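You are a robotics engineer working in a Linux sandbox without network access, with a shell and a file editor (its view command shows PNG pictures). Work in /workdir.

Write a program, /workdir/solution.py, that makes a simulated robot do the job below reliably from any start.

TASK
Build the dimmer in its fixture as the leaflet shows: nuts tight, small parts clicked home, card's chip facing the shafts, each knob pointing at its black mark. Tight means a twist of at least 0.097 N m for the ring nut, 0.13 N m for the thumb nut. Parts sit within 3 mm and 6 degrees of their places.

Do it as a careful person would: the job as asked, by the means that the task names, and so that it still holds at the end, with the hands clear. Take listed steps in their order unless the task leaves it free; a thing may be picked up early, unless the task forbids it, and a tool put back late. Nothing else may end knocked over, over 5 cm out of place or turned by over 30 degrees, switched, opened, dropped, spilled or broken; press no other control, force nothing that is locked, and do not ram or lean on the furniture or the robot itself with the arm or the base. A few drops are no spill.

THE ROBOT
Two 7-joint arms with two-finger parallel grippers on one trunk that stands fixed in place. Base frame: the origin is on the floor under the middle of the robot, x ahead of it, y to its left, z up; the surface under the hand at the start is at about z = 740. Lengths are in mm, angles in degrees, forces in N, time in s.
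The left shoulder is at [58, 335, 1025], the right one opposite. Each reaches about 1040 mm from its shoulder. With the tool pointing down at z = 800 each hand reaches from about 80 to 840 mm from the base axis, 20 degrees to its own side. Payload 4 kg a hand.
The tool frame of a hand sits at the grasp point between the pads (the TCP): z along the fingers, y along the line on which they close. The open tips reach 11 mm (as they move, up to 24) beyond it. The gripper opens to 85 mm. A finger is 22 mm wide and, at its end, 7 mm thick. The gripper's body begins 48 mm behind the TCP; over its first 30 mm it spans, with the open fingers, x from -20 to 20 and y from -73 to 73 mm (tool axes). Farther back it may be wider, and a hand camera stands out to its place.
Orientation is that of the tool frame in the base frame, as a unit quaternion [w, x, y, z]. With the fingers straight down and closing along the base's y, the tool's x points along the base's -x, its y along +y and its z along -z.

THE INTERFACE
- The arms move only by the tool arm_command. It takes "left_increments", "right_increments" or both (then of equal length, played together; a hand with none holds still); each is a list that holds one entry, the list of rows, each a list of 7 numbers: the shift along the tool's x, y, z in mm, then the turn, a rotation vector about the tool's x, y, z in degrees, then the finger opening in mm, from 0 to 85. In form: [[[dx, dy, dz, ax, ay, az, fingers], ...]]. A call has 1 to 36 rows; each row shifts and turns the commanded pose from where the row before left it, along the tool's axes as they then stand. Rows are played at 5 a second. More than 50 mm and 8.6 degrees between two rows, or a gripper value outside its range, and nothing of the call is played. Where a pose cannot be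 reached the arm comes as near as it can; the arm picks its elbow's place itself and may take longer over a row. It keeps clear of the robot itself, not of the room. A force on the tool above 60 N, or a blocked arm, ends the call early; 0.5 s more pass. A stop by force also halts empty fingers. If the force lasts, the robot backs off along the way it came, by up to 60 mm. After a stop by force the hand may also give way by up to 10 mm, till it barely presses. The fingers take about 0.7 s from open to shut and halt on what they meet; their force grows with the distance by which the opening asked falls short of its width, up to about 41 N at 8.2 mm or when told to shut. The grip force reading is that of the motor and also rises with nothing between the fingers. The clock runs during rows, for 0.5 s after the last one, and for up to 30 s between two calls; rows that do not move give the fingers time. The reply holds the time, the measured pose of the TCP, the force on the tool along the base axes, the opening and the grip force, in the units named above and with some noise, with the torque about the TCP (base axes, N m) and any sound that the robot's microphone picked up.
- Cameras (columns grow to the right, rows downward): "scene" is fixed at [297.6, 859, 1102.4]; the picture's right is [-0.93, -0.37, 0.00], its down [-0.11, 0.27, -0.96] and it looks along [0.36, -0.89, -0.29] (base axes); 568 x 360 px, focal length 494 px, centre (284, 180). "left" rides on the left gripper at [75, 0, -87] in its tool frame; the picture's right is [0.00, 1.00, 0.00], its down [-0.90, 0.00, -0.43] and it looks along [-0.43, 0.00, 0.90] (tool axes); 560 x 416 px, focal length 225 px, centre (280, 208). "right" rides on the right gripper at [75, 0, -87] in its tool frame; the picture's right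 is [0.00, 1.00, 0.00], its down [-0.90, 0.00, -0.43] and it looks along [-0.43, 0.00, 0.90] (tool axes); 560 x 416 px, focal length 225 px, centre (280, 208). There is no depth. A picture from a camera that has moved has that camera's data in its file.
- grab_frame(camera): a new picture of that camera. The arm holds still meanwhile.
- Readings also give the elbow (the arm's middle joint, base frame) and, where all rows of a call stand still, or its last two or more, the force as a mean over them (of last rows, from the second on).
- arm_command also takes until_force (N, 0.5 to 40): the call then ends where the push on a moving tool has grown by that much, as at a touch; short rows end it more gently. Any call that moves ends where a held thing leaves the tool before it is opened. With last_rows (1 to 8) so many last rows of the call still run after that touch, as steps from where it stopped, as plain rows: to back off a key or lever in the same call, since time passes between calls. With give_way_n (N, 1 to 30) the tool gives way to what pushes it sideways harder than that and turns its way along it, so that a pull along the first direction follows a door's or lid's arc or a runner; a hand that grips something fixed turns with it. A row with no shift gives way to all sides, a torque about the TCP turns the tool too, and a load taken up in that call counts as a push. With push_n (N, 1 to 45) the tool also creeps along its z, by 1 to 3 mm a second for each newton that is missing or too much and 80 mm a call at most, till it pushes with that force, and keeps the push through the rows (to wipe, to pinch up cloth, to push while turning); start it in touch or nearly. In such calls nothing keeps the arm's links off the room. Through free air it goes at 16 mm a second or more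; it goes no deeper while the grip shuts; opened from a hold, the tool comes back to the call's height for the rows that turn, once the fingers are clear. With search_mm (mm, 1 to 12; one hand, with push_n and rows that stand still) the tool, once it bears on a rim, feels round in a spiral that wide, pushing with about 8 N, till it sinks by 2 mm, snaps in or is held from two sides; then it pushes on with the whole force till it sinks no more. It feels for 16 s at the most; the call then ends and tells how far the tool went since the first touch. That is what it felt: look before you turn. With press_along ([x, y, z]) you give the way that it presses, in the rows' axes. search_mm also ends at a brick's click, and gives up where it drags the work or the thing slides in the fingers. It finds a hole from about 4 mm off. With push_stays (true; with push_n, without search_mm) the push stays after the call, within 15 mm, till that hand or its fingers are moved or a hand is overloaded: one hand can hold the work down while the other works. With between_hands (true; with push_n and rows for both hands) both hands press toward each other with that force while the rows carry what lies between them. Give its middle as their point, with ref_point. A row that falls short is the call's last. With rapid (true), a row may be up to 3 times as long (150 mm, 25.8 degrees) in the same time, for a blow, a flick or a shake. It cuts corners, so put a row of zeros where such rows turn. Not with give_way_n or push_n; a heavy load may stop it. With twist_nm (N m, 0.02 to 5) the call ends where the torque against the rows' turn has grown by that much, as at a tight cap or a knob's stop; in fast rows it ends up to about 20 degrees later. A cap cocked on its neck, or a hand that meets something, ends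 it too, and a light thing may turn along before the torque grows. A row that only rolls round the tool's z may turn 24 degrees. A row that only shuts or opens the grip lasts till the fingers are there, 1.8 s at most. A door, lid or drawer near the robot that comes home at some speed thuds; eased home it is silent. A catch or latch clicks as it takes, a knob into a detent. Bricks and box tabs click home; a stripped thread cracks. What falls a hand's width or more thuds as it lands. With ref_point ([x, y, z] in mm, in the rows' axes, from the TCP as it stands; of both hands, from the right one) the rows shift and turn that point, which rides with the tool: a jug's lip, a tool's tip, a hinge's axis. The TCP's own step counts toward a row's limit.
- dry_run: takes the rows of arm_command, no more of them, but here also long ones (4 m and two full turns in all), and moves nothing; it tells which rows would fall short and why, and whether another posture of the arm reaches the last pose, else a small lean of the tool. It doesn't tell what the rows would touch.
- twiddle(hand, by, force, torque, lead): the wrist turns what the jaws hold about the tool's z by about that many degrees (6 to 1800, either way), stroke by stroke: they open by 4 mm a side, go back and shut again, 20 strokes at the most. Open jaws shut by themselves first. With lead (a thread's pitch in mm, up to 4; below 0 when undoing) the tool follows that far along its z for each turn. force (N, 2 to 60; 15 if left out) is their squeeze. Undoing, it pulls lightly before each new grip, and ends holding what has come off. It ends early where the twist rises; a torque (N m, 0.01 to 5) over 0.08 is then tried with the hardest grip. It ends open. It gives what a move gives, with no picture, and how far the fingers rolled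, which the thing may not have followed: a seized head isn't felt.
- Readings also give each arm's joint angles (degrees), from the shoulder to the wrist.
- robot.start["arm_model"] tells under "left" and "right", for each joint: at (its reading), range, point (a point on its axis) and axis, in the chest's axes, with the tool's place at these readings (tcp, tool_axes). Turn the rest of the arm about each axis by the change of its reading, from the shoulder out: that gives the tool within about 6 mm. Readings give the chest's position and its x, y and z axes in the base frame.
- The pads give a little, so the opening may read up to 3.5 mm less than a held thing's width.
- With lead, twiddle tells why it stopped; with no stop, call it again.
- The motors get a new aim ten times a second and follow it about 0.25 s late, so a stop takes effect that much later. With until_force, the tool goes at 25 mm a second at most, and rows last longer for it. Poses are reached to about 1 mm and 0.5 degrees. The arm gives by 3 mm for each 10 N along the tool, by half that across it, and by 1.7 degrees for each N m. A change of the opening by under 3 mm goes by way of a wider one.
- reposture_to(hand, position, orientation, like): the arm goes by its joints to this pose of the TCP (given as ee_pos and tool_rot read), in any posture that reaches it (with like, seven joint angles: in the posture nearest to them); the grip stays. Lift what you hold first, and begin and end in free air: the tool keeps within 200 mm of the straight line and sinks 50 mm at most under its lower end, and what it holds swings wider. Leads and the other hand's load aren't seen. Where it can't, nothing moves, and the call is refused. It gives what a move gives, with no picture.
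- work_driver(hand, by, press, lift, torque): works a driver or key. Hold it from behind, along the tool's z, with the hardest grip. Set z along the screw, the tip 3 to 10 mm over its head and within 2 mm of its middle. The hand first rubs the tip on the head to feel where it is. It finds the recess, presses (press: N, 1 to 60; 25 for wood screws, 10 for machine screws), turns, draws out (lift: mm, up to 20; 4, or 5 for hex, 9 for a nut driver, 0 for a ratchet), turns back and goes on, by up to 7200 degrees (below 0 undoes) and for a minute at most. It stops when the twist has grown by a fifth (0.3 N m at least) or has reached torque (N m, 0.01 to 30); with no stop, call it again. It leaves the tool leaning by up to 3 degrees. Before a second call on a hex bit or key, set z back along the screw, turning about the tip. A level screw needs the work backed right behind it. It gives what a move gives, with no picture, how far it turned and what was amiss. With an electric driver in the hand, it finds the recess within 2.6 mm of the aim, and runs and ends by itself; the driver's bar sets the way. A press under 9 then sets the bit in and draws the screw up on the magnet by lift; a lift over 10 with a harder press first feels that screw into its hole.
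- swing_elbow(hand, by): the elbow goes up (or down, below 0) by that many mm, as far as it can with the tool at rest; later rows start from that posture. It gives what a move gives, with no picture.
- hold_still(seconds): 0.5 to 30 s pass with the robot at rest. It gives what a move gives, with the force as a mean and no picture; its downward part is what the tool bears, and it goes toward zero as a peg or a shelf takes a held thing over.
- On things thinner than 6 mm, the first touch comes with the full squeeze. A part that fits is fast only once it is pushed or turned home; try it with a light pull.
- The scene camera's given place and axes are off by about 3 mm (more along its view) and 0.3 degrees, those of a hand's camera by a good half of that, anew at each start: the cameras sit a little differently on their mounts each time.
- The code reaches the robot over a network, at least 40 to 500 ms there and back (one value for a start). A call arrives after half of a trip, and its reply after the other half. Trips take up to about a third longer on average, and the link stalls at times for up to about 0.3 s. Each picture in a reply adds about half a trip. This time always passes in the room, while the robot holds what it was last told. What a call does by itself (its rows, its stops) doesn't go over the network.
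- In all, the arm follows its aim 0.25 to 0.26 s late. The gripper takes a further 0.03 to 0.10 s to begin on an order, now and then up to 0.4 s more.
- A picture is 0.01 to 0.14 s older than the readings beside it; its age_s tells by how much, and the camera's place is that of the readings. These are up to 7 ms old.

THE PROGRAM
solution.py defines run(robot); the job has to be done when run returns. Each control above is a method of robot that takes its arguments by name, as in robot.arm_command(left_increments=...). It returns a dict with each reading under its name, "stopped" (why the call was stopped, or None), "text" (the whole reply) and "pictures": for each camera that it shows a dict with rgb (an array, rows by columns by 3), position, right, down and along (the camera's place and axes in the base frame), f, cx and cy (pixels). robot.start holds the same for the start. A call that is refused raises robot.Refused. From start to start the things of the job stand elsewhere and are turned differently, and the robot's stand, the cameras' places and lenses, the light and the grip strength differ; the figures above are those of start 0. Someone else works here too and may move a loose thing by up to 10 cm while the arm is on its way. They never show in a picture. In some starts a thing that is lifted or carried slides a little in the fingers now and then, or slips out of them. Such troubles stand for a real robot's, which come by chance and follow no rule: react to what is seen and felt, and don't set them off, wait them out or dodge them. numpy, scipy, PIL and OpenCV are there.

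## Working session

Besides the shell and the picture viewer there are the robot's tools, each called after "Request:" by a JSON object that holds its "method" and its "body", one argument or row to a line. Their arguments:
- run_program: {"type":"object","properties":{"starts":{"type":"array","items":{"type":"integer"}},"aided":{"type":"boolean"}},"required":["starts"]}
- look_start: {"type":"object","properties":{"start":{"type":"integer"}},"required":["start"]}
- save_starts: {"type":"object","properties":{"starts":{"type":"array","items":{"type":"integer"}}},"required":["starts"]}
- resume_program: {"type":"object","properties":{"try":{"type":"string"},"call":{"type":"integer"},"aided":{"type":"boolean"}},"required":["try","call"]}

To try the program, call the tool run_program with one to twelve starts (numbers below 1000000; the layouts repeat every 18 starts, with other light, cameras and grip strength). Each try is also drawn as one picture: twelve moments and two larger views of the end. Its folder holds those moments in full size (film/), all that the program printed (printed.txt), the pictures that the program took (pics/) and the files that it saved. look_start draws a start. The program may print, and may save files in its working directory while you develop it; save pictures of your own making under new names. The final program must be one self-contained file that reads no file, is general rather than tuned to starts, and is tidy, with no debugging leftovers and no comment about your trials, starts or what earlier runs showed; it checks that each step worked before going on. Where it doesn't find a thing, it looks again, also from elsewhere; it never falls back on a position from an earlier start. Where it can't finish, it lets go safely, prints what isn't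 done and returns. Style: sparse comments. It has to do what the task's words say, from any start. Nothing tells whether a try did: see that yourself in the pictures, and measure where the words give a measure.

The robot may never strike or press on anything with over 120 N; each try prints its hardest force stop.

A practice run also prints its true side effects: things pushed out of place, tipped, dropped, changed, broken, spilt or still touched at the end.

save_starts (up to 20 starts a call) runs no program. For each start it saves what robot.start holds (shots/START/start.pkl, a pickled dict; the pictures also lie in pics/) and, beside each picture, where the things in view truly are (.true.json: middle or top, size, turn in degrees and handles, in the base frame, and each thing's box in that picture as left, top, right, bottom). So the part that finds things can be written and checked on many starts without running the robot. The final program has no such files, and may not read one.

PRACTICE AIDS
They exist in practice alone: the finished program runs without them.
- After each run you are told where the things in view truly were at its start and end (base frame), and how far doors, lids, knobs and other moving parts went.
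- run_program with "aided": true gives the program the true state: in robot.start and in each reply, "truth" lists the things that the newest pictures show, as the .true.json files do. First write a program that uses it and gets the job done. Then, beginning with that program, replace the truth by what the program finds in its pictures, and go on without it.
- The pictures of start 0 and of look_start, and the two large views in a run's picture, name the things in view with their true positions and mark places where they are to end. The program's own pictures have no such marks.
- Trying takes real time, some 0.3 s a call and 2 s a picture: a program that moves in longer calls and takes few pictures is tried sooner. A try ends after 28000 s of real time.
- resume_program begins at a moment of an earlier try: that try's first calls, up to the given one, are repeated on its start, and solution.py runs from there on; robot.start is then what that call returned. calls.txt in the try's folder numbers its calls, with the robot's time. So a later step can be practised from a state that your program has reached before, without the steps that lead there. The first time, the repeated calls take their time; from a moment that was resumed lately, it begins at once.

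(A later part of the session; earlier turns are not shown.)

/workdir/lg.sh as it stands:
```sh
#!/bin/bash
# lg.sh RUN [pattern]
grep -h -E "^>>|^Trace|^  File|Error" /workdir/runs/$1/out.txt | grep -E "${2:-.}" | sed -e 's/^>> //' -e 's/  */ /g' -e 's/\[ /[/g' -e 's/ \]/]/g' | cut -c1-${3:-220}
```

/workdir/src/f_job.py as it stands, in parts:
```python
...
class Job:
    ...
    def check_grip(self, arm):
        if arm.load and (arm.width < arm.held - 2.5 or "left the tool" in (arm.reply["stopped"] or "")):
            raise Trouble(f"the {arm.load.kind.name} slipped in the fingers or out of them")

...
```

```bash
cd /workdir; ./lg.sh 019_start9 'DROP|!!|fallen|HANDOVER|STOP|====|insert|CRASH|hover' 170 | awk '/==== relay/,0' | grep -v "^hover.*fall=0.*tilt=0$" | sed -e 's/ call [0-9]* [0-9:]*//' -e "s/[\"']//g" -e 's/slipped in the fingers or out of them/slipped/' | grep -v "slipped" | cut -c1-160
```

```text
==== relay t= 106.2 cpu=17
fallen relay 1s []
DROP relay 30 60
==== relay t= 174.4 cpu=32
fallen relay 9s [(relay, 436, -71, 76, fall3) TRUE d=[0.6 -0.7 -1.4] yaw=3 tilt=90]
hover right relay 9.6s [-0.62 1.55 18. -0.] s=0.77 fall=3 TRUE d=[0.6 -0.7 -1.4] yaw=3 tilt=90
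fallen relay 9s [(relay, 436, -71, 78) TRUE d=[0.8 -0.7 -1.4] yaw=0 tilt=90]
hover right relay 9.6s [-0.16 0.05 18. 0.] s=0.79 fall=0 TRUE d=[0.8 -0.7 -1.4] yaw=0 tilt=90
fallen relay 9s [(relay, 439, -62, 80, fall2) TRUE d=[0.5 -0.8 -1.9] yaw=4 tilt=90]
hover right relay 9.8s [0.8 9.15 9.5 -2.93] s=0.80 fall=2 TRUE d=[0.5 -0.8 -1.9] yaw=4 tilt=90
fallen relay 7s [(relay, 436, -71, 84, fall3) TRUE d=[0.8 -0.4 -1.4] yaw=-1 tilt=90]
hover right relay 8.4s [-0.14 8.5 9.47 -3.59] s=0.85 fall=3 TRUE d=[0.8 -0.4 -1.4] yaw=-1 tilt=90
fallen relay 8s [(relay, 436, -71, 79, fall3) TRUE d=[0.7 -0.7 -1.4] yaw=2 tilt=90]
hover right relay 9.3s [0.04 -0.27 0. 2.38] s=0.80 fall=3 TRUE d=[0.7 -0.7 -1.4] yaw=2 tilt=90
HANDOVER [480.59 -9.77 915.93 -63.73 63.73 72.67]
fallen relay 8s [(relay, 469, -27, 81, fall3) TRUE d=[1.2 -2.1 -1.4] yaw=-1 tilt=90]
hover left relay 9.3s [-1.85 0.74 18. -0.] s=0.81 fall=3 TRUE d=[1.2 -2.1 -1.4] yaw=-1 tilt=90
fallen relay 8s [(relay, 464, -34, 85, fall2) TRUE d=[0.4 -1.9 -1.9] yaw=-1 tilt=90]
hover right relay 9.0s [-0.61 -8.55 8.5 0.34] s=0.86 fall=2 TRUE d=[0.4 -1.9 -1.9] yaw=-1 tilt=90
fallen relay 9s [(relay, 476, -21, 86, fall2) TRUE d=[0.4 -1.9 -1.9] yaw=180 tilt=90]
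hover right relay 9.8s [-0.07 0. 17.96 -0.] s=0.86 fall=2 TRUE d=[0.4 -1.9 -1.9] yaw=180 tilt=90
STOP plan 1s cost=0.5 right w=15.0 lean=90 [476.95 -36.14 748.92 41.77 -100.84 -100.84]
fallen relay 9s [(relay, 464, -34, 84, fall2) TRUE d=[0.5 -2. -1.9] yaw=0 tilt=90]
hover right relay 10.2s [-0.1 -0. 17.99 0.] s=0.84 fall=2 TRUE d=[0.5 -2. -1.9] yaw=0 tilt=90
!! relay the relay could not be picked up
==== relay t= 500.3 cpu=128
fallen relay 8s [(relay, 469, -27, 83) TRUE d=[1.2 -2. -1.4] yaw=179 tilt=90]
hover left relay 8.8s [2.37 -2.01 -0. -2.54] s=0.83 fall=0 TRUE d=[1.2 -2. -1.4] yaw=179 tilt=90
insert relay False [0.92 -1.2 1.36] 28s
!! relay the relay did not click home
==== relay t= 612.7 cpu=145
!! relay the relay did not click home
!! SKIPPED relay
==== card t= 633.3 cpu=146
DROP card 30 40
==== card t= 676.1 cpu=152
fallen card 2s [(card, 612, -177, 74, fall1) TRUE d=[-2.6 -0.5 0.8] yaw=90 tilt=90]
STOP plan 3s cost=5.2 right w=19.0 lean=90 [477.31 -36.49 740.22 -100.84 41.77 100.84]
fallen card 5s [(card, 610, -177, 75, fall2) TRUE d=[-1. 0.1 0.8] yaw=117 tilt=90]
hover right card 5.9s [-2. 0.49 1.6 -180.] s=0.75 fall=2 TRUE d=[-1. 0.1 0.8] yaw=117 tilt=90
STOP plan 5s cost=5.3 right w=19.0 lean=90 [477.31 -36.49 742.22 -35.18 -84.92 -35.18]
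fallen card 4s [(card, 610, -177, 75, fall2) TRUE d=[-1. 0. 0.8] yaw=116 tilt=90]
hover right card 5.2s [-0. 0.02 -0.03 -0.] s=0.76 fall=2 TRUE d=[-1. 0. 0.8] yaw=116 tilt=90
fallen card 6s [(card, 478, -36, 74, fall2) TRUE d=[-0.9 -0. 0.8] yaw=148 tilt=90]
hover right card 6.5s [0. 0.76 -1.05 0.] s=0.74 fall=2 TRUE d=[-0.9 -0. 0.8] yaw=148 tilt=90
HANDOVER [480.59 -9.77 842.72 -35.18 -35.18 -84.92]
insert card False [2.07 -0.1 -2.] 41s
==== fuse t= 900.4 cpu=189
hover right fuse 0.5s [-0.45 0.11 0. 0.01] s=1.00 fall=0 TRUE d=[-1.3 0.1 0.3] yaw=-0 tilt=9
insert fuse False [-0.78 -0.06 3.16] 15s
==== cover t= 954.5 cpu=191
insert cover False [-0.21 0.52 1.04] 34s
==== left thumb nut t= 1012.5 cpu=192
hover left thumb nut 0.7s [-0.48 -0.11 -0. -0.] s=0.91 fall=0
DROP thumb nut 30 70
==== left thumb nut t= 1034.0 cpu=194
fallen thumb nut 9s [(thumb nut, 427, 302, 96) TRUE d=[0.1 -0.7 0.6] yaw=0 tilt=0]
insert left thumb nut False [0.5 -0.02 4.83] 13s
==== ring nut of the yellow channel t= 1113.2 cpu=211
DROP ring nut 35 70
==== ring nut of the yellow channel t= 1142.3 cpu=216
fallen ring nut 6s [(ring nut, 543, 168, 85) TRUE d=[-0.7 -1.1 0.1] yaw=0 tilt=180]
hover left ring nut 6.6s [-0.07 0.51 -0. -13.11] s=0.86 fall=0 TRUE d=[-0.7 -1.1 0.1] yaw=0 tilt=180
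insert ring nut of the yellow channel False [0.11 -0.01 0.52] 15s
==== red lens t= 1220.7 cpu=233
DROP red lens 40 60
==== red lens t= 1251.7 cpu=238
fallen red lens 8s [(red lens, 606, -238, 83, fall1) TRUE d=[-0.8 -0.6 0.9] yaw=0 tilt=90]
hover right red lens 9.2s [0.53 10.69 5.65 -80.9] s=0.84 fall=1 TRUE d=[-0.8 -0.6 0.9] yaw=0 tilt=90
STOP plan 25s cost=52.6 right w=17.8 lean=90 [470.59 -40.87 745.08 69.28 69.28 -69.28]
fallen red lens 8s [(red lens, 606, -238, 80, fall1) TRUE d=[-1.1 -1.2 0.9] yaw=0 tilt=90]
hover right red lens 9.0s [-0. 0.24 -0.61 0.] s=0.80 fall=1 TRUE d=[-1.1 -1.2 0.9] yaw=0 tilt=90
fallen red lens 9s [(red lens, 470, -41, 89, fall1) TRUE d=[-0.5 0.8 0.9] yaw=0 tilt=90]
hover right red lens 10.2s [-0. -0.52 1.01 -0.] s=0.89 fall=1 TRUE d=[-0.5 0.8 0.9] yaw=0 tilt=90
HANDOVER [480.59 -9.77 845.09 -35.18 35.18 84.92]
fallen red lens 8s [(red lens, 471, -29, 97) TRUE d=[-0.5 -1.1 0.7] yaw=0 tilt=0]
insert red lens True [0.67 -0.45 -0.12] 12s
==== blue lens t= 1520.7 cpu=319
DROP blue lens 10 50
==== blue lens t= 1550.5 cpu=324
fallen blue lens 8s [(blue lens, 736, -148, 90) TRUE d=[-0.7 -0.3 0.7] yaw=0 tilt=0]
insert blue lens True [-0.64 0.24 -0.55] 11s
==== red knob t= 1631.5 cpu=344
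DROP red knob 25 80
==== red knob t= 1657.3 cpu=345
fallen red knob 8s [(red knob, 626, 193, 95) TRUE d=[0.6 -0.9 0.6] yaw=0 tilt=0]
insert red knob True [-0.71 -1.11 -0.73] 16s
==== blue knob t= 1742.4 cpu=361
DROP blue knob 55 60
==== blue knob t= 1764.7 cpu=362
fallen blue knob 1s [(blue knob, 484, 229, 100, fall2) TRUE d=[-0.3 -0.2 0.6] yaw=87 tilt=180]
fallen blue knob 9s [(blue knob, 484, 229, 100, fall2) TRUE d=[-0.5 -0.2 0.6] yaw=125 tilt=180]
hover left blue knob 9.7s [-0.22 -0.04 0. 37.74] s=1.00 fall=2 TRUE d=[-0.5 -0.2 0.6] yaw=125 tilt=180
fallen blue knob 9s [(blue knob, 484, 229, 99, fall2) TRUE d=[-0.4 -0.3 0.6] yaw=108 tilt=180]
hover left blue knob 10.2s [0.17 0.02 0. -17.52] s=1.00 fall=2 TRUE d=[-0.4 -0.3 0.6] yaw=108 tilt=180
fallen blue knob 9s [(blue knob, 484, 229, 99, fall2) TRUE d=[-0.5 -0.4 0.6] yaw=-87 tilt=180]
hover left blue knob 10.2s [0.07 0.12 -0. 165.19] s=1.00 fall=2 TRUE d=[-0.5 -0.4 0.6] yaw=-87 tilt=180
fallen blue knob 9s [(blue knob, 484, 229, 99, fall2) TRUE d=[-0.4 -0.1 0.6] yaw=81 tilt=180]
hover left blue knob 10.3s [0.03 0.25 -0. 168.19] s=1.00 fall=2 TRUE d=[-0.4 -0.1 0.6] yaw=81 tilt=180
fallen blue knob 10s [(blue knob, 484, 229, 99, fall2) TRUE d=[-0.3 -0.3 0.6] yaw=104 tilt=180]
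hover left blue knob 11.1s [0.04 0.12 0. 22.59] s=1.00 fall=2 TRUE d=[-0.3 -0.3 0.6] yaw=104 tilt=180
fallen blue knob 9s [(blue knob, 484, 229, 99, fall2) TRUE d=[-0.3 -0.2 0.6] yaw=106 tilt=180]
hover left blue knob 10.2s [0.02 -0.12 -0. 2.56] s=1.00 fall=2 TRUE d=[-0.3 -0.2 0.6] yaw=106 tilt=180
HANDOVER [480.59 -9.77 916.07 82.5 -0. 0.]
fallen blue knob 8s [(blue knob, 471, -29, 91) TRUE d=[-0.9 -0. 0.6] yaw=-0 tilt=0]
fallen blue knob 11s [(blue knob, 472, -29, 92) TRUE d=[-1.2 0.2 0.6] yaw=0 tilt=0]
insert blue knob True [-0.28 0.13 -0.46] 16s
```

```bash
cd /workdir && ls && wc -l src/*.py
```

```text
build.py
d1.py
dev.py
e1.py
e2.py
e3.py
e4.py
e5.py
ed.py
g1.pkl
g1.py
g2.py
geo.py
lg.sh
lib.py
lint.py
m18.py
m19.py
mont.py
old_collect.py
pics
pm.py
quick.py
raw.sh
rp.py
runs
shots
skip.py
sl.py
solution.py
src
src_v16
start0
survey.py
t1.py
t10.py
t11.py
t12.py
t13.py
t14.py
t15.py
t16.py
t17.py
t2.py
t20.py
t21.py
t22.py
t23.py
t24.py
t25.py
t26.py
t27.py
t28.py
t3.py
t30.py
t31.py
t32.py
t33.py
t34.py
t35.py
t36.py
t37.py
t38.py
t39.py
t4.py
t40.py
t41.py
t42.py
t43.py
t44.py
t5.py
t6.py
t7.py
t8.py
t9.py
truth.py
tw.py
v
  256 src/a_core.py
  181 src/b_shapes.py
  217 src/c_vision.py
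  226 src/d_plan.py
  257 src/e_find.py
  649 src/f_job.py
   31 src/z_dev.py
 1817 total
```

```bash
cd /workdir && cat src/a_core.py src/b_shapes.py
```

```text
"""Builds the four-channel dimmer in its fixture. Lengths in mm, angles in degrees, forces in N."""
import dataclasses
import functools
import itertools

import cv2
import numpy as np
from scipy.spatial.transform import Rotation

X, Y, Z = np.eye(3)
FLIP = np.diag([-1.0, 1.0, -1.0])


class Trouble(Exception):
    """A step did not work."""


# ---------------------------------------------------------------- geometry

def rot(v):
    return cv2.Rodrigues(np.radians(np.asarray(v, float)))[0]


def rotvec(R):
    return Rotation.from_matrix(R[:3, :3]).as_rotvec(degrees=True)


def pose(p=(0, 0, 0), R=np.eye(3)):
    T = np.eye(4)
    T[:3, :3], T[:3, 3] = R, p
    return T


def flat(x, y, z, yaw=0.0):
    return pose((x, y, z), rot(Z * yaw))


def inv(T):
    return pose(-T[:3, :3].T @ T[:3, 3], T[:3, :3].T)


def apply(T, P):
    return np.asarray(P, float) @ T[:3, :3].T + T[:3, 3]


def shifted(T, d):
    return pose(T[:3, 3] + d, T[:3, :3])


def apart(A, B):
    return np.linalg.norm(A[:2, 3] - B[:2, 3])


def unit(v):
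    return v / (np.sqrt((v * v).sum(-1, keepdims=True)) + 1e-9)


def wrap(a):
    return (a + 180) % 360 - 180


def heading(v):
    return np.degrees(np.arctan2(v[1], v[0]))


def around(angles):
    a = np.radians(angles)
    return np.stack([np.cos(a), np.sin(a), 0 * a], -1)


def cross(a, b):
    return a[..., [1, 2, 0]] * b[..., [2, 0, 1]] - a[..., [2, 0, 1]] * b[..., [1, 2, 0]]


def between(a, b):
    return np.degrees(np.arccos(np.clip(unit(a) @ unit(b), -1, 1)))


def swing(a, b):
    """The shortest rotation vector that takes direction a to b."""
    return unit(cross(a, b)) * between(a, b)


def downward(p, yaw=0.0, lean=0.0, toward=0.0):
    """A tool pose with the fingers down, their tips leaning in the direction toward."""
    return pose(p, rot(rot(Z * toward) @ -Y * lean) @ rot(Z * yaw) @ FLIP)


def tip_depth(opening):
    """How far the finger tips reach beyond the TCP."""
    return np.sqrt(57.1 ** 2 - (opening / 2 - 4.9) ** 2) - 32.4


# ---------------------------------------------------------------- arms

UPPER_ARM, FOREARM, HAND = 420.8, 314.4, 309.5
REACH = 729.0
GIVE = 0.8  # mm for each N that the tool presses down with


class Arm:
    def __init__(self, robot, name):
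        self.robot, self.name = robot, name
        self.side = 1 if name == "left" else -1
        chest = np.array(robot.start["chest position"], float)
        joints = np.array(robot.start["arm_model"][name]["point"], float)
        self.shoulder = chest + [joints[0, 0], joints[0, 1], joints[1, 2]]
        self.fingers, self.fixture, self.load, self.held, self.sounds = 85.0, None, None, 0.0, ""
        self.read(robot.start)
        self.aim = self.now
        self.eye = Eye(robot.start["pictures"][name], self.now)

    def read(self, reply):
        w, x, y, z = reply[self.name + "_tool_rot"]
        self.now = pose(reply[self.name + "_ee_pos"], Rotation.from_quat([x, y, z, w]).as_matrix())
        self.winding = -self.side * reply[self.name + "_joint angles"][6]
        self.width = reply[self.name + "_width"]
        self.force = np.array(reply[self.name + "_force"], float)
        self.sounds += str(reply.get("heard") or "")
        self.reply = reply
        return reply

    @property
    def at(self):
        return self.now[:3, 3]

    def bearing(self, p):
        return heading(p - self.shoulder)

    def stretch(self, T):
        return np.linalg.norm(T[:3, 3] - HAND * T[:3, 2] - self.shoulder)

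    def wrist_angles(self, T):
        """The wrist's bend, the hand's roll (0 in mid range), and whether the wrist has to flip over to get there."""
        span = T[:3, 3] - HAND * T[:3, 2] - self.shoulder
        d, along = np.linalg.norm(span), unit(span)
        a = min((UPPER_ARM ** 2 - FOREARM ** 2 + d * d) / (2 * d), UPPER_ARM)
        up = rot(along * -12 * self.side) @ unit(Z - along * along[2])
        forearm = unit(span - a * along - np.sqrt(UPPER_ARM ** 2 - a * a) * up)
        across = unit(cross(cross(along, up), forearm))
        inward, aside = -across @ T[:3, 2], cross(forearm, across) @ T[:3, 2]
        return between(forearm, T[:3, 2]), heading(T[:3, :3].T @ forearm), inward < 0.25 and abs(aside) < 0.42

    def reaches(self, T, limit=REACH):
        if not 330 < self.stretch(T) <= limit:
            return False
        bend, roll, flipped = self.wrist_angles(T)
        return 18 < bend < 110 and abs(roll) < 163 and not flipped

    def eased(self, T, limit=REACH - 4):
        """T, leaned just enough to be within reach."""
        axis = rot(Z * self.bearing(T[:3, 3])) @ -Y
        for lean in range(60):
            out = pose(T[:3, 3], rot(axis * lean) @ T[:3, :3])
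            if self.stretch(out) <= limit:
                break
        return out

    def over(self, p, yaw, opening):
        """The most upright pose that has the finger tips at p."""
        R = self.eased(downward(p + Z * tip_depth(opening), yaw), REACH)[:3, :3]
        return pose(p - R[:, 2] * tip_depth(opening), R)

    def split(self, T, winding=0.0):
        """T's orientation as a lean and a yaw, the yaw counted along the roll joint's range."""
        lean = swing(-Z, T[:3, 2])
        yaw = heading((rot(-lean) @ T[:3, :3] @ FLIP)[:, 0])
        middle = self.bearing(T[:3, 3]) + 180 + winding + wrap(self.wrist_angles(T)[1] - winding)
        return lean, middle + wrap(yaw - middle)

    def path(self, targets, speed):
        """Poses a row apart along straight lines through the targets, from the commanded pose."""
        path = [self.aim]
        lean1, yaw1 = self.split(self.aim, self.winding)
        for T in targets:
            lean0, yaw0, (lean1, yaw1) = lean1, yaw1, self.split(T)
            if np.linalg.norm(rotvec(inv(path[-1]) @ T)) < 20 and apart(T, path[-1]) < 35:
                yaw1 = yaw0 + wrap(yaw1 - yaw0)
            turn = np.hypot(np.linalg.norm(lean1 - lean0), yaw1 - yaw0)
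            start = path[-1][:3, 3]
            n = int(np.ceil(max(np.linalg.norm(T[:3, 3] - start) / speed, turn / 7.5, 0.1) - 1e-3))
            for s in np.arange(1, n + 1) / n:
                R = rot(lean0 + s * (lean1 - lean0)) @ rot(Z * (yaw0 + s * (yaw1 - yaw0))) @ FLIP
                path.append(pose(start + s * (T[:3, 3] - start), R))
        return path

    def rows(self, targets, fingers=None, speed=45.0, rest=0):
        self.fingers = self.fingers if fingers is None else float(np.clip(fingers, 0, 85))
        path = self.path(targets, speed)
        steps = [inv(a) @ b for a, b in zip(path, path[1:])]
        return [[*map(float, T[:3, 3]), *map(float, rotvec(T)), self.fingers] for T in steps] + [self.still()] * rest

    def still(self):
        return [0.0] * 6 + [self.fingers]

    def follow(self, rows, reply, pushing=False):
        """Keeps track of the commanded pose, which the tool misses by a little each time."""
        self.read(reply)
        for row in rows:
            self.aim = self.aim @ pose(row[:3], rot(row[3:6]))
        miss = inv(self.aim) @ self.now
        far, turn = self.error(self.aim)
        if "on the row's line" in reply["text"] and any(rows[0][:3]):
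            way = unit(np.array(rows[0][:3]))
            self.aim = self.aim @ pose(way * (way @ miss[:3, 3]))
        elif reply["stopped"] or "now the measured" in reply["text"]:
            self.aim = self.now
        elif pushing:
            self.aim = shifted(self.now, -Z * GIVE * self.force[2])
        elif np.linalg.norm(self.force) < 3 and not any(rows[-1][:6]):
            share = 0.35 if far < 2 and turn < 1 else 0.8
            self.aim = self.aim @ pose(share * miss[:3, 3], rot(share * rotvec(miss)))

    def play(self, rows, **options):
        for i in range(0, len(rows), 36):
            reply = self.robot.arm_command(**{self.name + "_increments": [rows[i:i + 36]]}, **options)
            self.follow(rows[i:i + 36], reply, "push_n" in options)
            if reply["stopped"]:
                break
        return self.reply

    def go(self, *targets, fingers=None, speed=45.0, rest=0, **options):
        return self.play(self.rows(targets, fingers, speed, rest), **options)

    def error(self, T):
        return np.linalg.norm(T[:3, 3] - self.at), np.linalg.norm(rotvec(inv(self.now) @ T))

    def settle(self, T, within=0.8, tries=3, **options):
        """Goes to T and corrects what the tool misses it by."""
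        for _ in range(tries):
            self.go(T, rest=3, **options)
            far, turn = self.error(T)
            if self.reply["stopped"] or (far < within and turn < 0.8):
                break

    def grip(self, fingers):
        self.fingers = float(fingers)
        return self.play([self.still()] * 2)

    def look(self):
        picture = self.robot.grab_frame(camera=self.name)["pictures"][self.name]
        self.eye.mounts = self.eye.mounts[-14:] + [inv(self.now) @ camera_pose(picture)]
        return View(self.eye, picture, self.width)


def together(moves, rest=0):
    """Plays the rows of both arms at once; moves maps each arm to its rows."""
    n = max(map(len, moves.values())) + rest
    for i in range(0, n, 36):
        piece = {arm: (rows + [arm.still()] * n)[i:min(i + 36, n)] for arm, rows in moves.items()}
        reply = next(iter(moves)).robot.arm_command(**{arm.name + "_increments": [piece[arm]] for arm in moves})
        for arm in moves:
            arm.follow(piece[arm], reply)
        if reply["stopped"]:
            break
    return reply


# ---------------------------------------------------------------- shapes

class Shape:
    """Edges to look for, and the boxes and upright cylinders that hide them or stand in the way."""

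    def __init__(self, step=2.0):
        self.step = step
        self.points, self.tangents, self.radii = np.zeros((0, 3)), np.zeros((0, 3)), np.zeros(0)
        self.boxes, self.cylinders = np.zeros((0, 6)), np.zeros((0, 5))

    def edge(self, points, tangents, radius=0.0):
        self.points = np.vstack([self.points, points])
        self.tangents = np.vstack([self.tangents, np.broadcast_to(tangents, points.shape)])
        self.radii = np.append(self.radii, np.broadcast_to(radius, len(points)))
        return self

    def line(self, a, b, radius=0.0):
        a, b = np.array(a, float), np.array(b, float)
        n = int(np.clip(np.linalg.norm(b - a) / self.step - 1, 1, 24))
        return self.edge(np.linspace(a, b, n + 2)[1:-1], unit(b - a), radius)

    def rod(self, a, b, radius):
        return self.line(a, b, radius).line(a, b, -radius)

    def shoulder(self, z, r, rounding):
        out = around(np.arange(24) * 15)
        return self.edge(Z * z + r * out, cross(Z, out), rounding).edge(Z * z + r * out, cross(Z, out), -rounding)

    def frame(self, x, y, hx, hy, z):
        for s in (-1, 1):
            self.line((x + s * hx, y - hy, z), (x + s * hx, y + hy, z))
            self.line((x - hx, y + s * hy, z), (x + hx, y + s * hy, z))
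        return self

    def circle(self, x, y, z, r, span=180):
        n = int(max(8, np.radians(2 * span) * r / self.step))
        out = around(span * ((2 * np.arange(n) + 1) / n - 1))
        return self.edge((x, y, z) + r * out, cross(Z, out))

    def box(self, x, y, hx, hy, z0, z1, edges="top"):
        self.boxes = np.vstack([self.boxes, [x, y, (z0 + z1) / 2, hx, hy, (z1 - z0) / 2]])
        if "top" in edges:
            self.frame(x, y, hx, hy, z1)
        if "foot" in edges:
            self.frame(x, y, hx, hy, z0)
        if "sides" in edges:
            for a, b in itertools.product((-hx, hx), (-hy, hy)):
                self.line((x + a, y + b, z0), (x + a, y + b, z1))
        return self

    def cylinder(self, x, y, r, z0, z1, edges="top sides"):
        self.cylinders = np.vstack([self.cylinders, [x, y, (z0 + z1) / 2, r, (z1 - z0) / 2]])
        if "top" in edges:
            self.circle(x, y, z1, r)
        if "foot" in edges:
            self.circle(x, y, z0, r)
        if "sides" in edges:
            self.rod((x, y, z0), (x, y, z1), r)
        return self

    def outline(self, eye):
        """The edge points, those of round sides moved out to where the eye sees them."""
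        return self.points + unit(cross(self.tangents, self.points - eye)) * self.radii[:, None]

    def hides(self, eye, P, margin=-0.35):
        D = eye - P
        D = np.where(abs(D) < 1e-6, 1e-6, D)[:, None]
        off = self.boxes[:, :3] - P[:, None]
        half = np.maximum(self.boxes[:, 3:] + margin, 0.05)
        a, b = (off - half) / D, (off + half) / D
        hit = (np.maximum(np.minimum(a, b).max(2), 0) < np.minimum(np.maximum(a, b).min(2), 1)).any(1)
        off = self.cylinders[:, :3] - P[:, None]
        r, half = self.cylinders[:, 3] + margin, self.cylinders[:, 4] + margin
        dd, od = (D[..., :2] ** 2).sum(2), (off * D)[..., :2].sum(2)
        chord = np.sqrt(np.maximum(od * od - dd * ((off[..., :2] ** 2).sum(2) - r * r), 0))
        a, b = (off[..., 2] - half) / D[..., 2], (off[..., 2] + half) / D[..., 2]
        enter = np.maximum(np.maximum((od - chord) / dd, np.minimum(a, b)), 0)
        return hit | (enter < np.minimum((od + chord) / dd, np.maximum(a, b))).any(1)

    def distance(self, P):
        """From each point to the nearest solid; below 0 inside."""
        out = abs(P[:, None] - self.boxes[:, :3]) - self.boxes[:, 3:]
        off = P[:, None] - self.cylinders[:, :3]
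        rim = np.stack([np.hypot(off[..., 0], off[..., 1]), abs(off[..., 2])], 2) - self.cylinders[:, 3:]
        return np.hstack([np.linalg.norm(np.maximum(d, 0), axis=2) + np.minimum(d.max(2), 0)
                          for d in (out, rim)]).min(1)

    def solids(self):
        """For each solid, points along its rims and corners."""
        found = []
        for x, y, z, hx, hy, hz in self.boxes:
            rims = Shape(3.0).box(x, y, hx, hy, z - hz, z + hz, "top foot sides")
            found.append(np.vstack([rims.points, (x, y, z) + CORNERS * (hx, hy, hz)]))
        for x, y, z, r, hz in self.cylinders:
            found.append(Shape(3.0).cylinder(x, y, r, z - hz, z + hz, "top foot").points)
        return found

    def skin(self):
        return np.vstack(self.solids)

    def bounds(self):
        return self.skin.min(0), self.skin.max(0)

    def radius(self):
        return np.linalg.norm(self.skin[:, :2], axis=1).max()


CORNERS = np.array(list(itertools.product((-1.0, 1.0), repeat=3)))


@functools.lru_cache(maxsize=None)
def gripper(opening):
    """The hand in its tool frame."""
    shape, half, tip = Shape(), opening / 2, tip_depth(opening)
    for s in (-1, 1):
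        shape.box(0, s * (half + 3.5), 11, 3.5, tip - 38, tip, "")
        shape.box(0, s * (half + 9.5), 7.5, 3, tip - 46, tip - 7.5, "")
        shape.box(0, s * (half + 7.5), 13.5, 6.5, tip - 60, tip - 40, "")
        shape.box(0, s * (half + 23), 13.5, 9, tip - 60, tip - 45, "")
    shape.box(0, 0, 20, 52 + half / 2, -80, tip - 60, "")
    return shape.box(0, 0, 42, 60, -200, -78, "").box(70, 0, 28, 25, -120, -97, "")


CHANNELS = {"red": 60.0, "yellow": 20.0, "green": -20.0, "blue": -60.0}
SHAFT_X, LENS_X, STUD_Y = -10.0, 18.0, 100.0
PINS = ((17, 78), (-17, 78), (17, -70), (-17, -78))


def fixture_shape():
    shape = Shape(5.0).box(0, 0, 49.5, 144.3, 0, 6).box(0, 0, 37.7, 123.5, 6, 12).box(0, 0, 28.8, 114.6, 12, 14)
    for x, y in itertools.product((-40, 40), (-135, 135)):
        shape.circle(x, y, 7.4, 3)
    for x, y in PINS:
        shape.cylinder(x, y, 3.4, 14, 20).cylinder(x, y, 1.6, 20, 27, "")
    for y in (-STUD_Y, STUD_Y):
        shape.cylinder(0, y, 4.25, 14, 42).cylinder(0, y, 2.0, 42, 57, "")
    return shape


def board_shape():
    shape = Shape(3.5).box(0, 0, 24, 85, 0, 1.6)
    for x, y in PINS:
        shape.circle(x, y, 1.6, 2)
    for y in CHANNELS.values():
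        shape.box(SHAFT_X, y, 8.3, 8.3, 1.6, 13, "").cylinder(SHAFT_X, y, 8.25, 13, 21.8, "top")
        shape.cylinder(SHAFT_X, y, 3.8, 21.8, 35.5, "sides").cylinder(SHAFT_X, y, 3, 35.5, 49)
    shape.box(13, 40, 10.3, 12.5, 1.6, 8.5).box(13, 0, 3.8, 15, 1.6, 8.4).frame(13, 0, 1.5, 12.8, 8.4)
    return shape.box(13, -28, 6, 3, 1.6, 9, "").box(13, -52, 6, 3, 1.6, 9, "")


def cover_shape():
    shape = Shape(4.0).box(0, 0, 29, 113, 0, 30, "top foot sides")
    for y in CHANNELS.values():
        shape.circle(SHAFT_X, y, 30, 4.2).circle(SHAFT_X, y, 30, 11.75, 125).circle(SHAFT_X, y, 30, 13.8, 125)
        shape.circle(LENS_X, y, 30, 3.9).circle(LENS_X, y, 30, 6.6).circle(LENS_X, y, 30, 8.9)
    return shape.circle(0, STUD_Y, 30, 3).circle(0, -STUD_Y, 30, 3)


def tray_shape():
    shape = Shape(3.0).box(0, 0, 45, 90, 0, 4).box(25, 45, 3.8, 15, 4, 11)
    for y in (-67.5, -22.5, 22.5, 67.5):
        shape.cylinder(-25, y, 7.2, 4, 9.5, "top").circle(-25, y, 9.5, 4.1)
    return shape.box(25, -33, 6, 3, 4, 15, "").box(25, -57, 6, 3, 4, 15, "")


FIXTURE, BOARD, COVER, TRAY = fixture_shape(), board_shape(), cover_shape(), tray_shape()
RELAY = Shape().box(0, 0, 7.5, 9.5, 0, 18, "top foot sides")
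CARD = Shape().box(0, 0, 0.8, 12, 0, 19, "top sides").box(-1.8, 0, 1, 6, 9, 17, "")
FUSE = Shape().box(0, 0, 2.2, 16, -2.2, 2.2, "").rod((0, -16, 0), (0, 16, 0), 3)
THUMB_NUT = Shape().cylinder(0, 0, 8.7, 4, 12, "top foot sides").cylinder(0, 0, 5, 0, 4, "").circle(0, 0, 12, 2.7)
RING_NUT = Shape(1.5).cylinder(0, 0, 7.3, 0, 9, "top foot sides").circle(0, 0, 9, 4.1)
LENS = Shape(1.5).cylinder(0, 0, 3.6, 0, 6, "sides").circle(0, 0, 0, 3.3).cylinder(0, 0, 5.85, 6, 15, "foot sides")
LENS.shoulder(15.4, 3.1, 2.5).cylinder(0, 0, 4.7, 15, 17.8, "")
DOME = Shape().cylinder(0, 0, 5.7, 14.9, 15).cylinder(0, 0, 4.7, 15, 17.8)
KNOB = Shape().cylinder(0, 0, 10.1, 0, 17, "foot sides").cylinder(0, 0, 9.4, 17, 18, "top")
```

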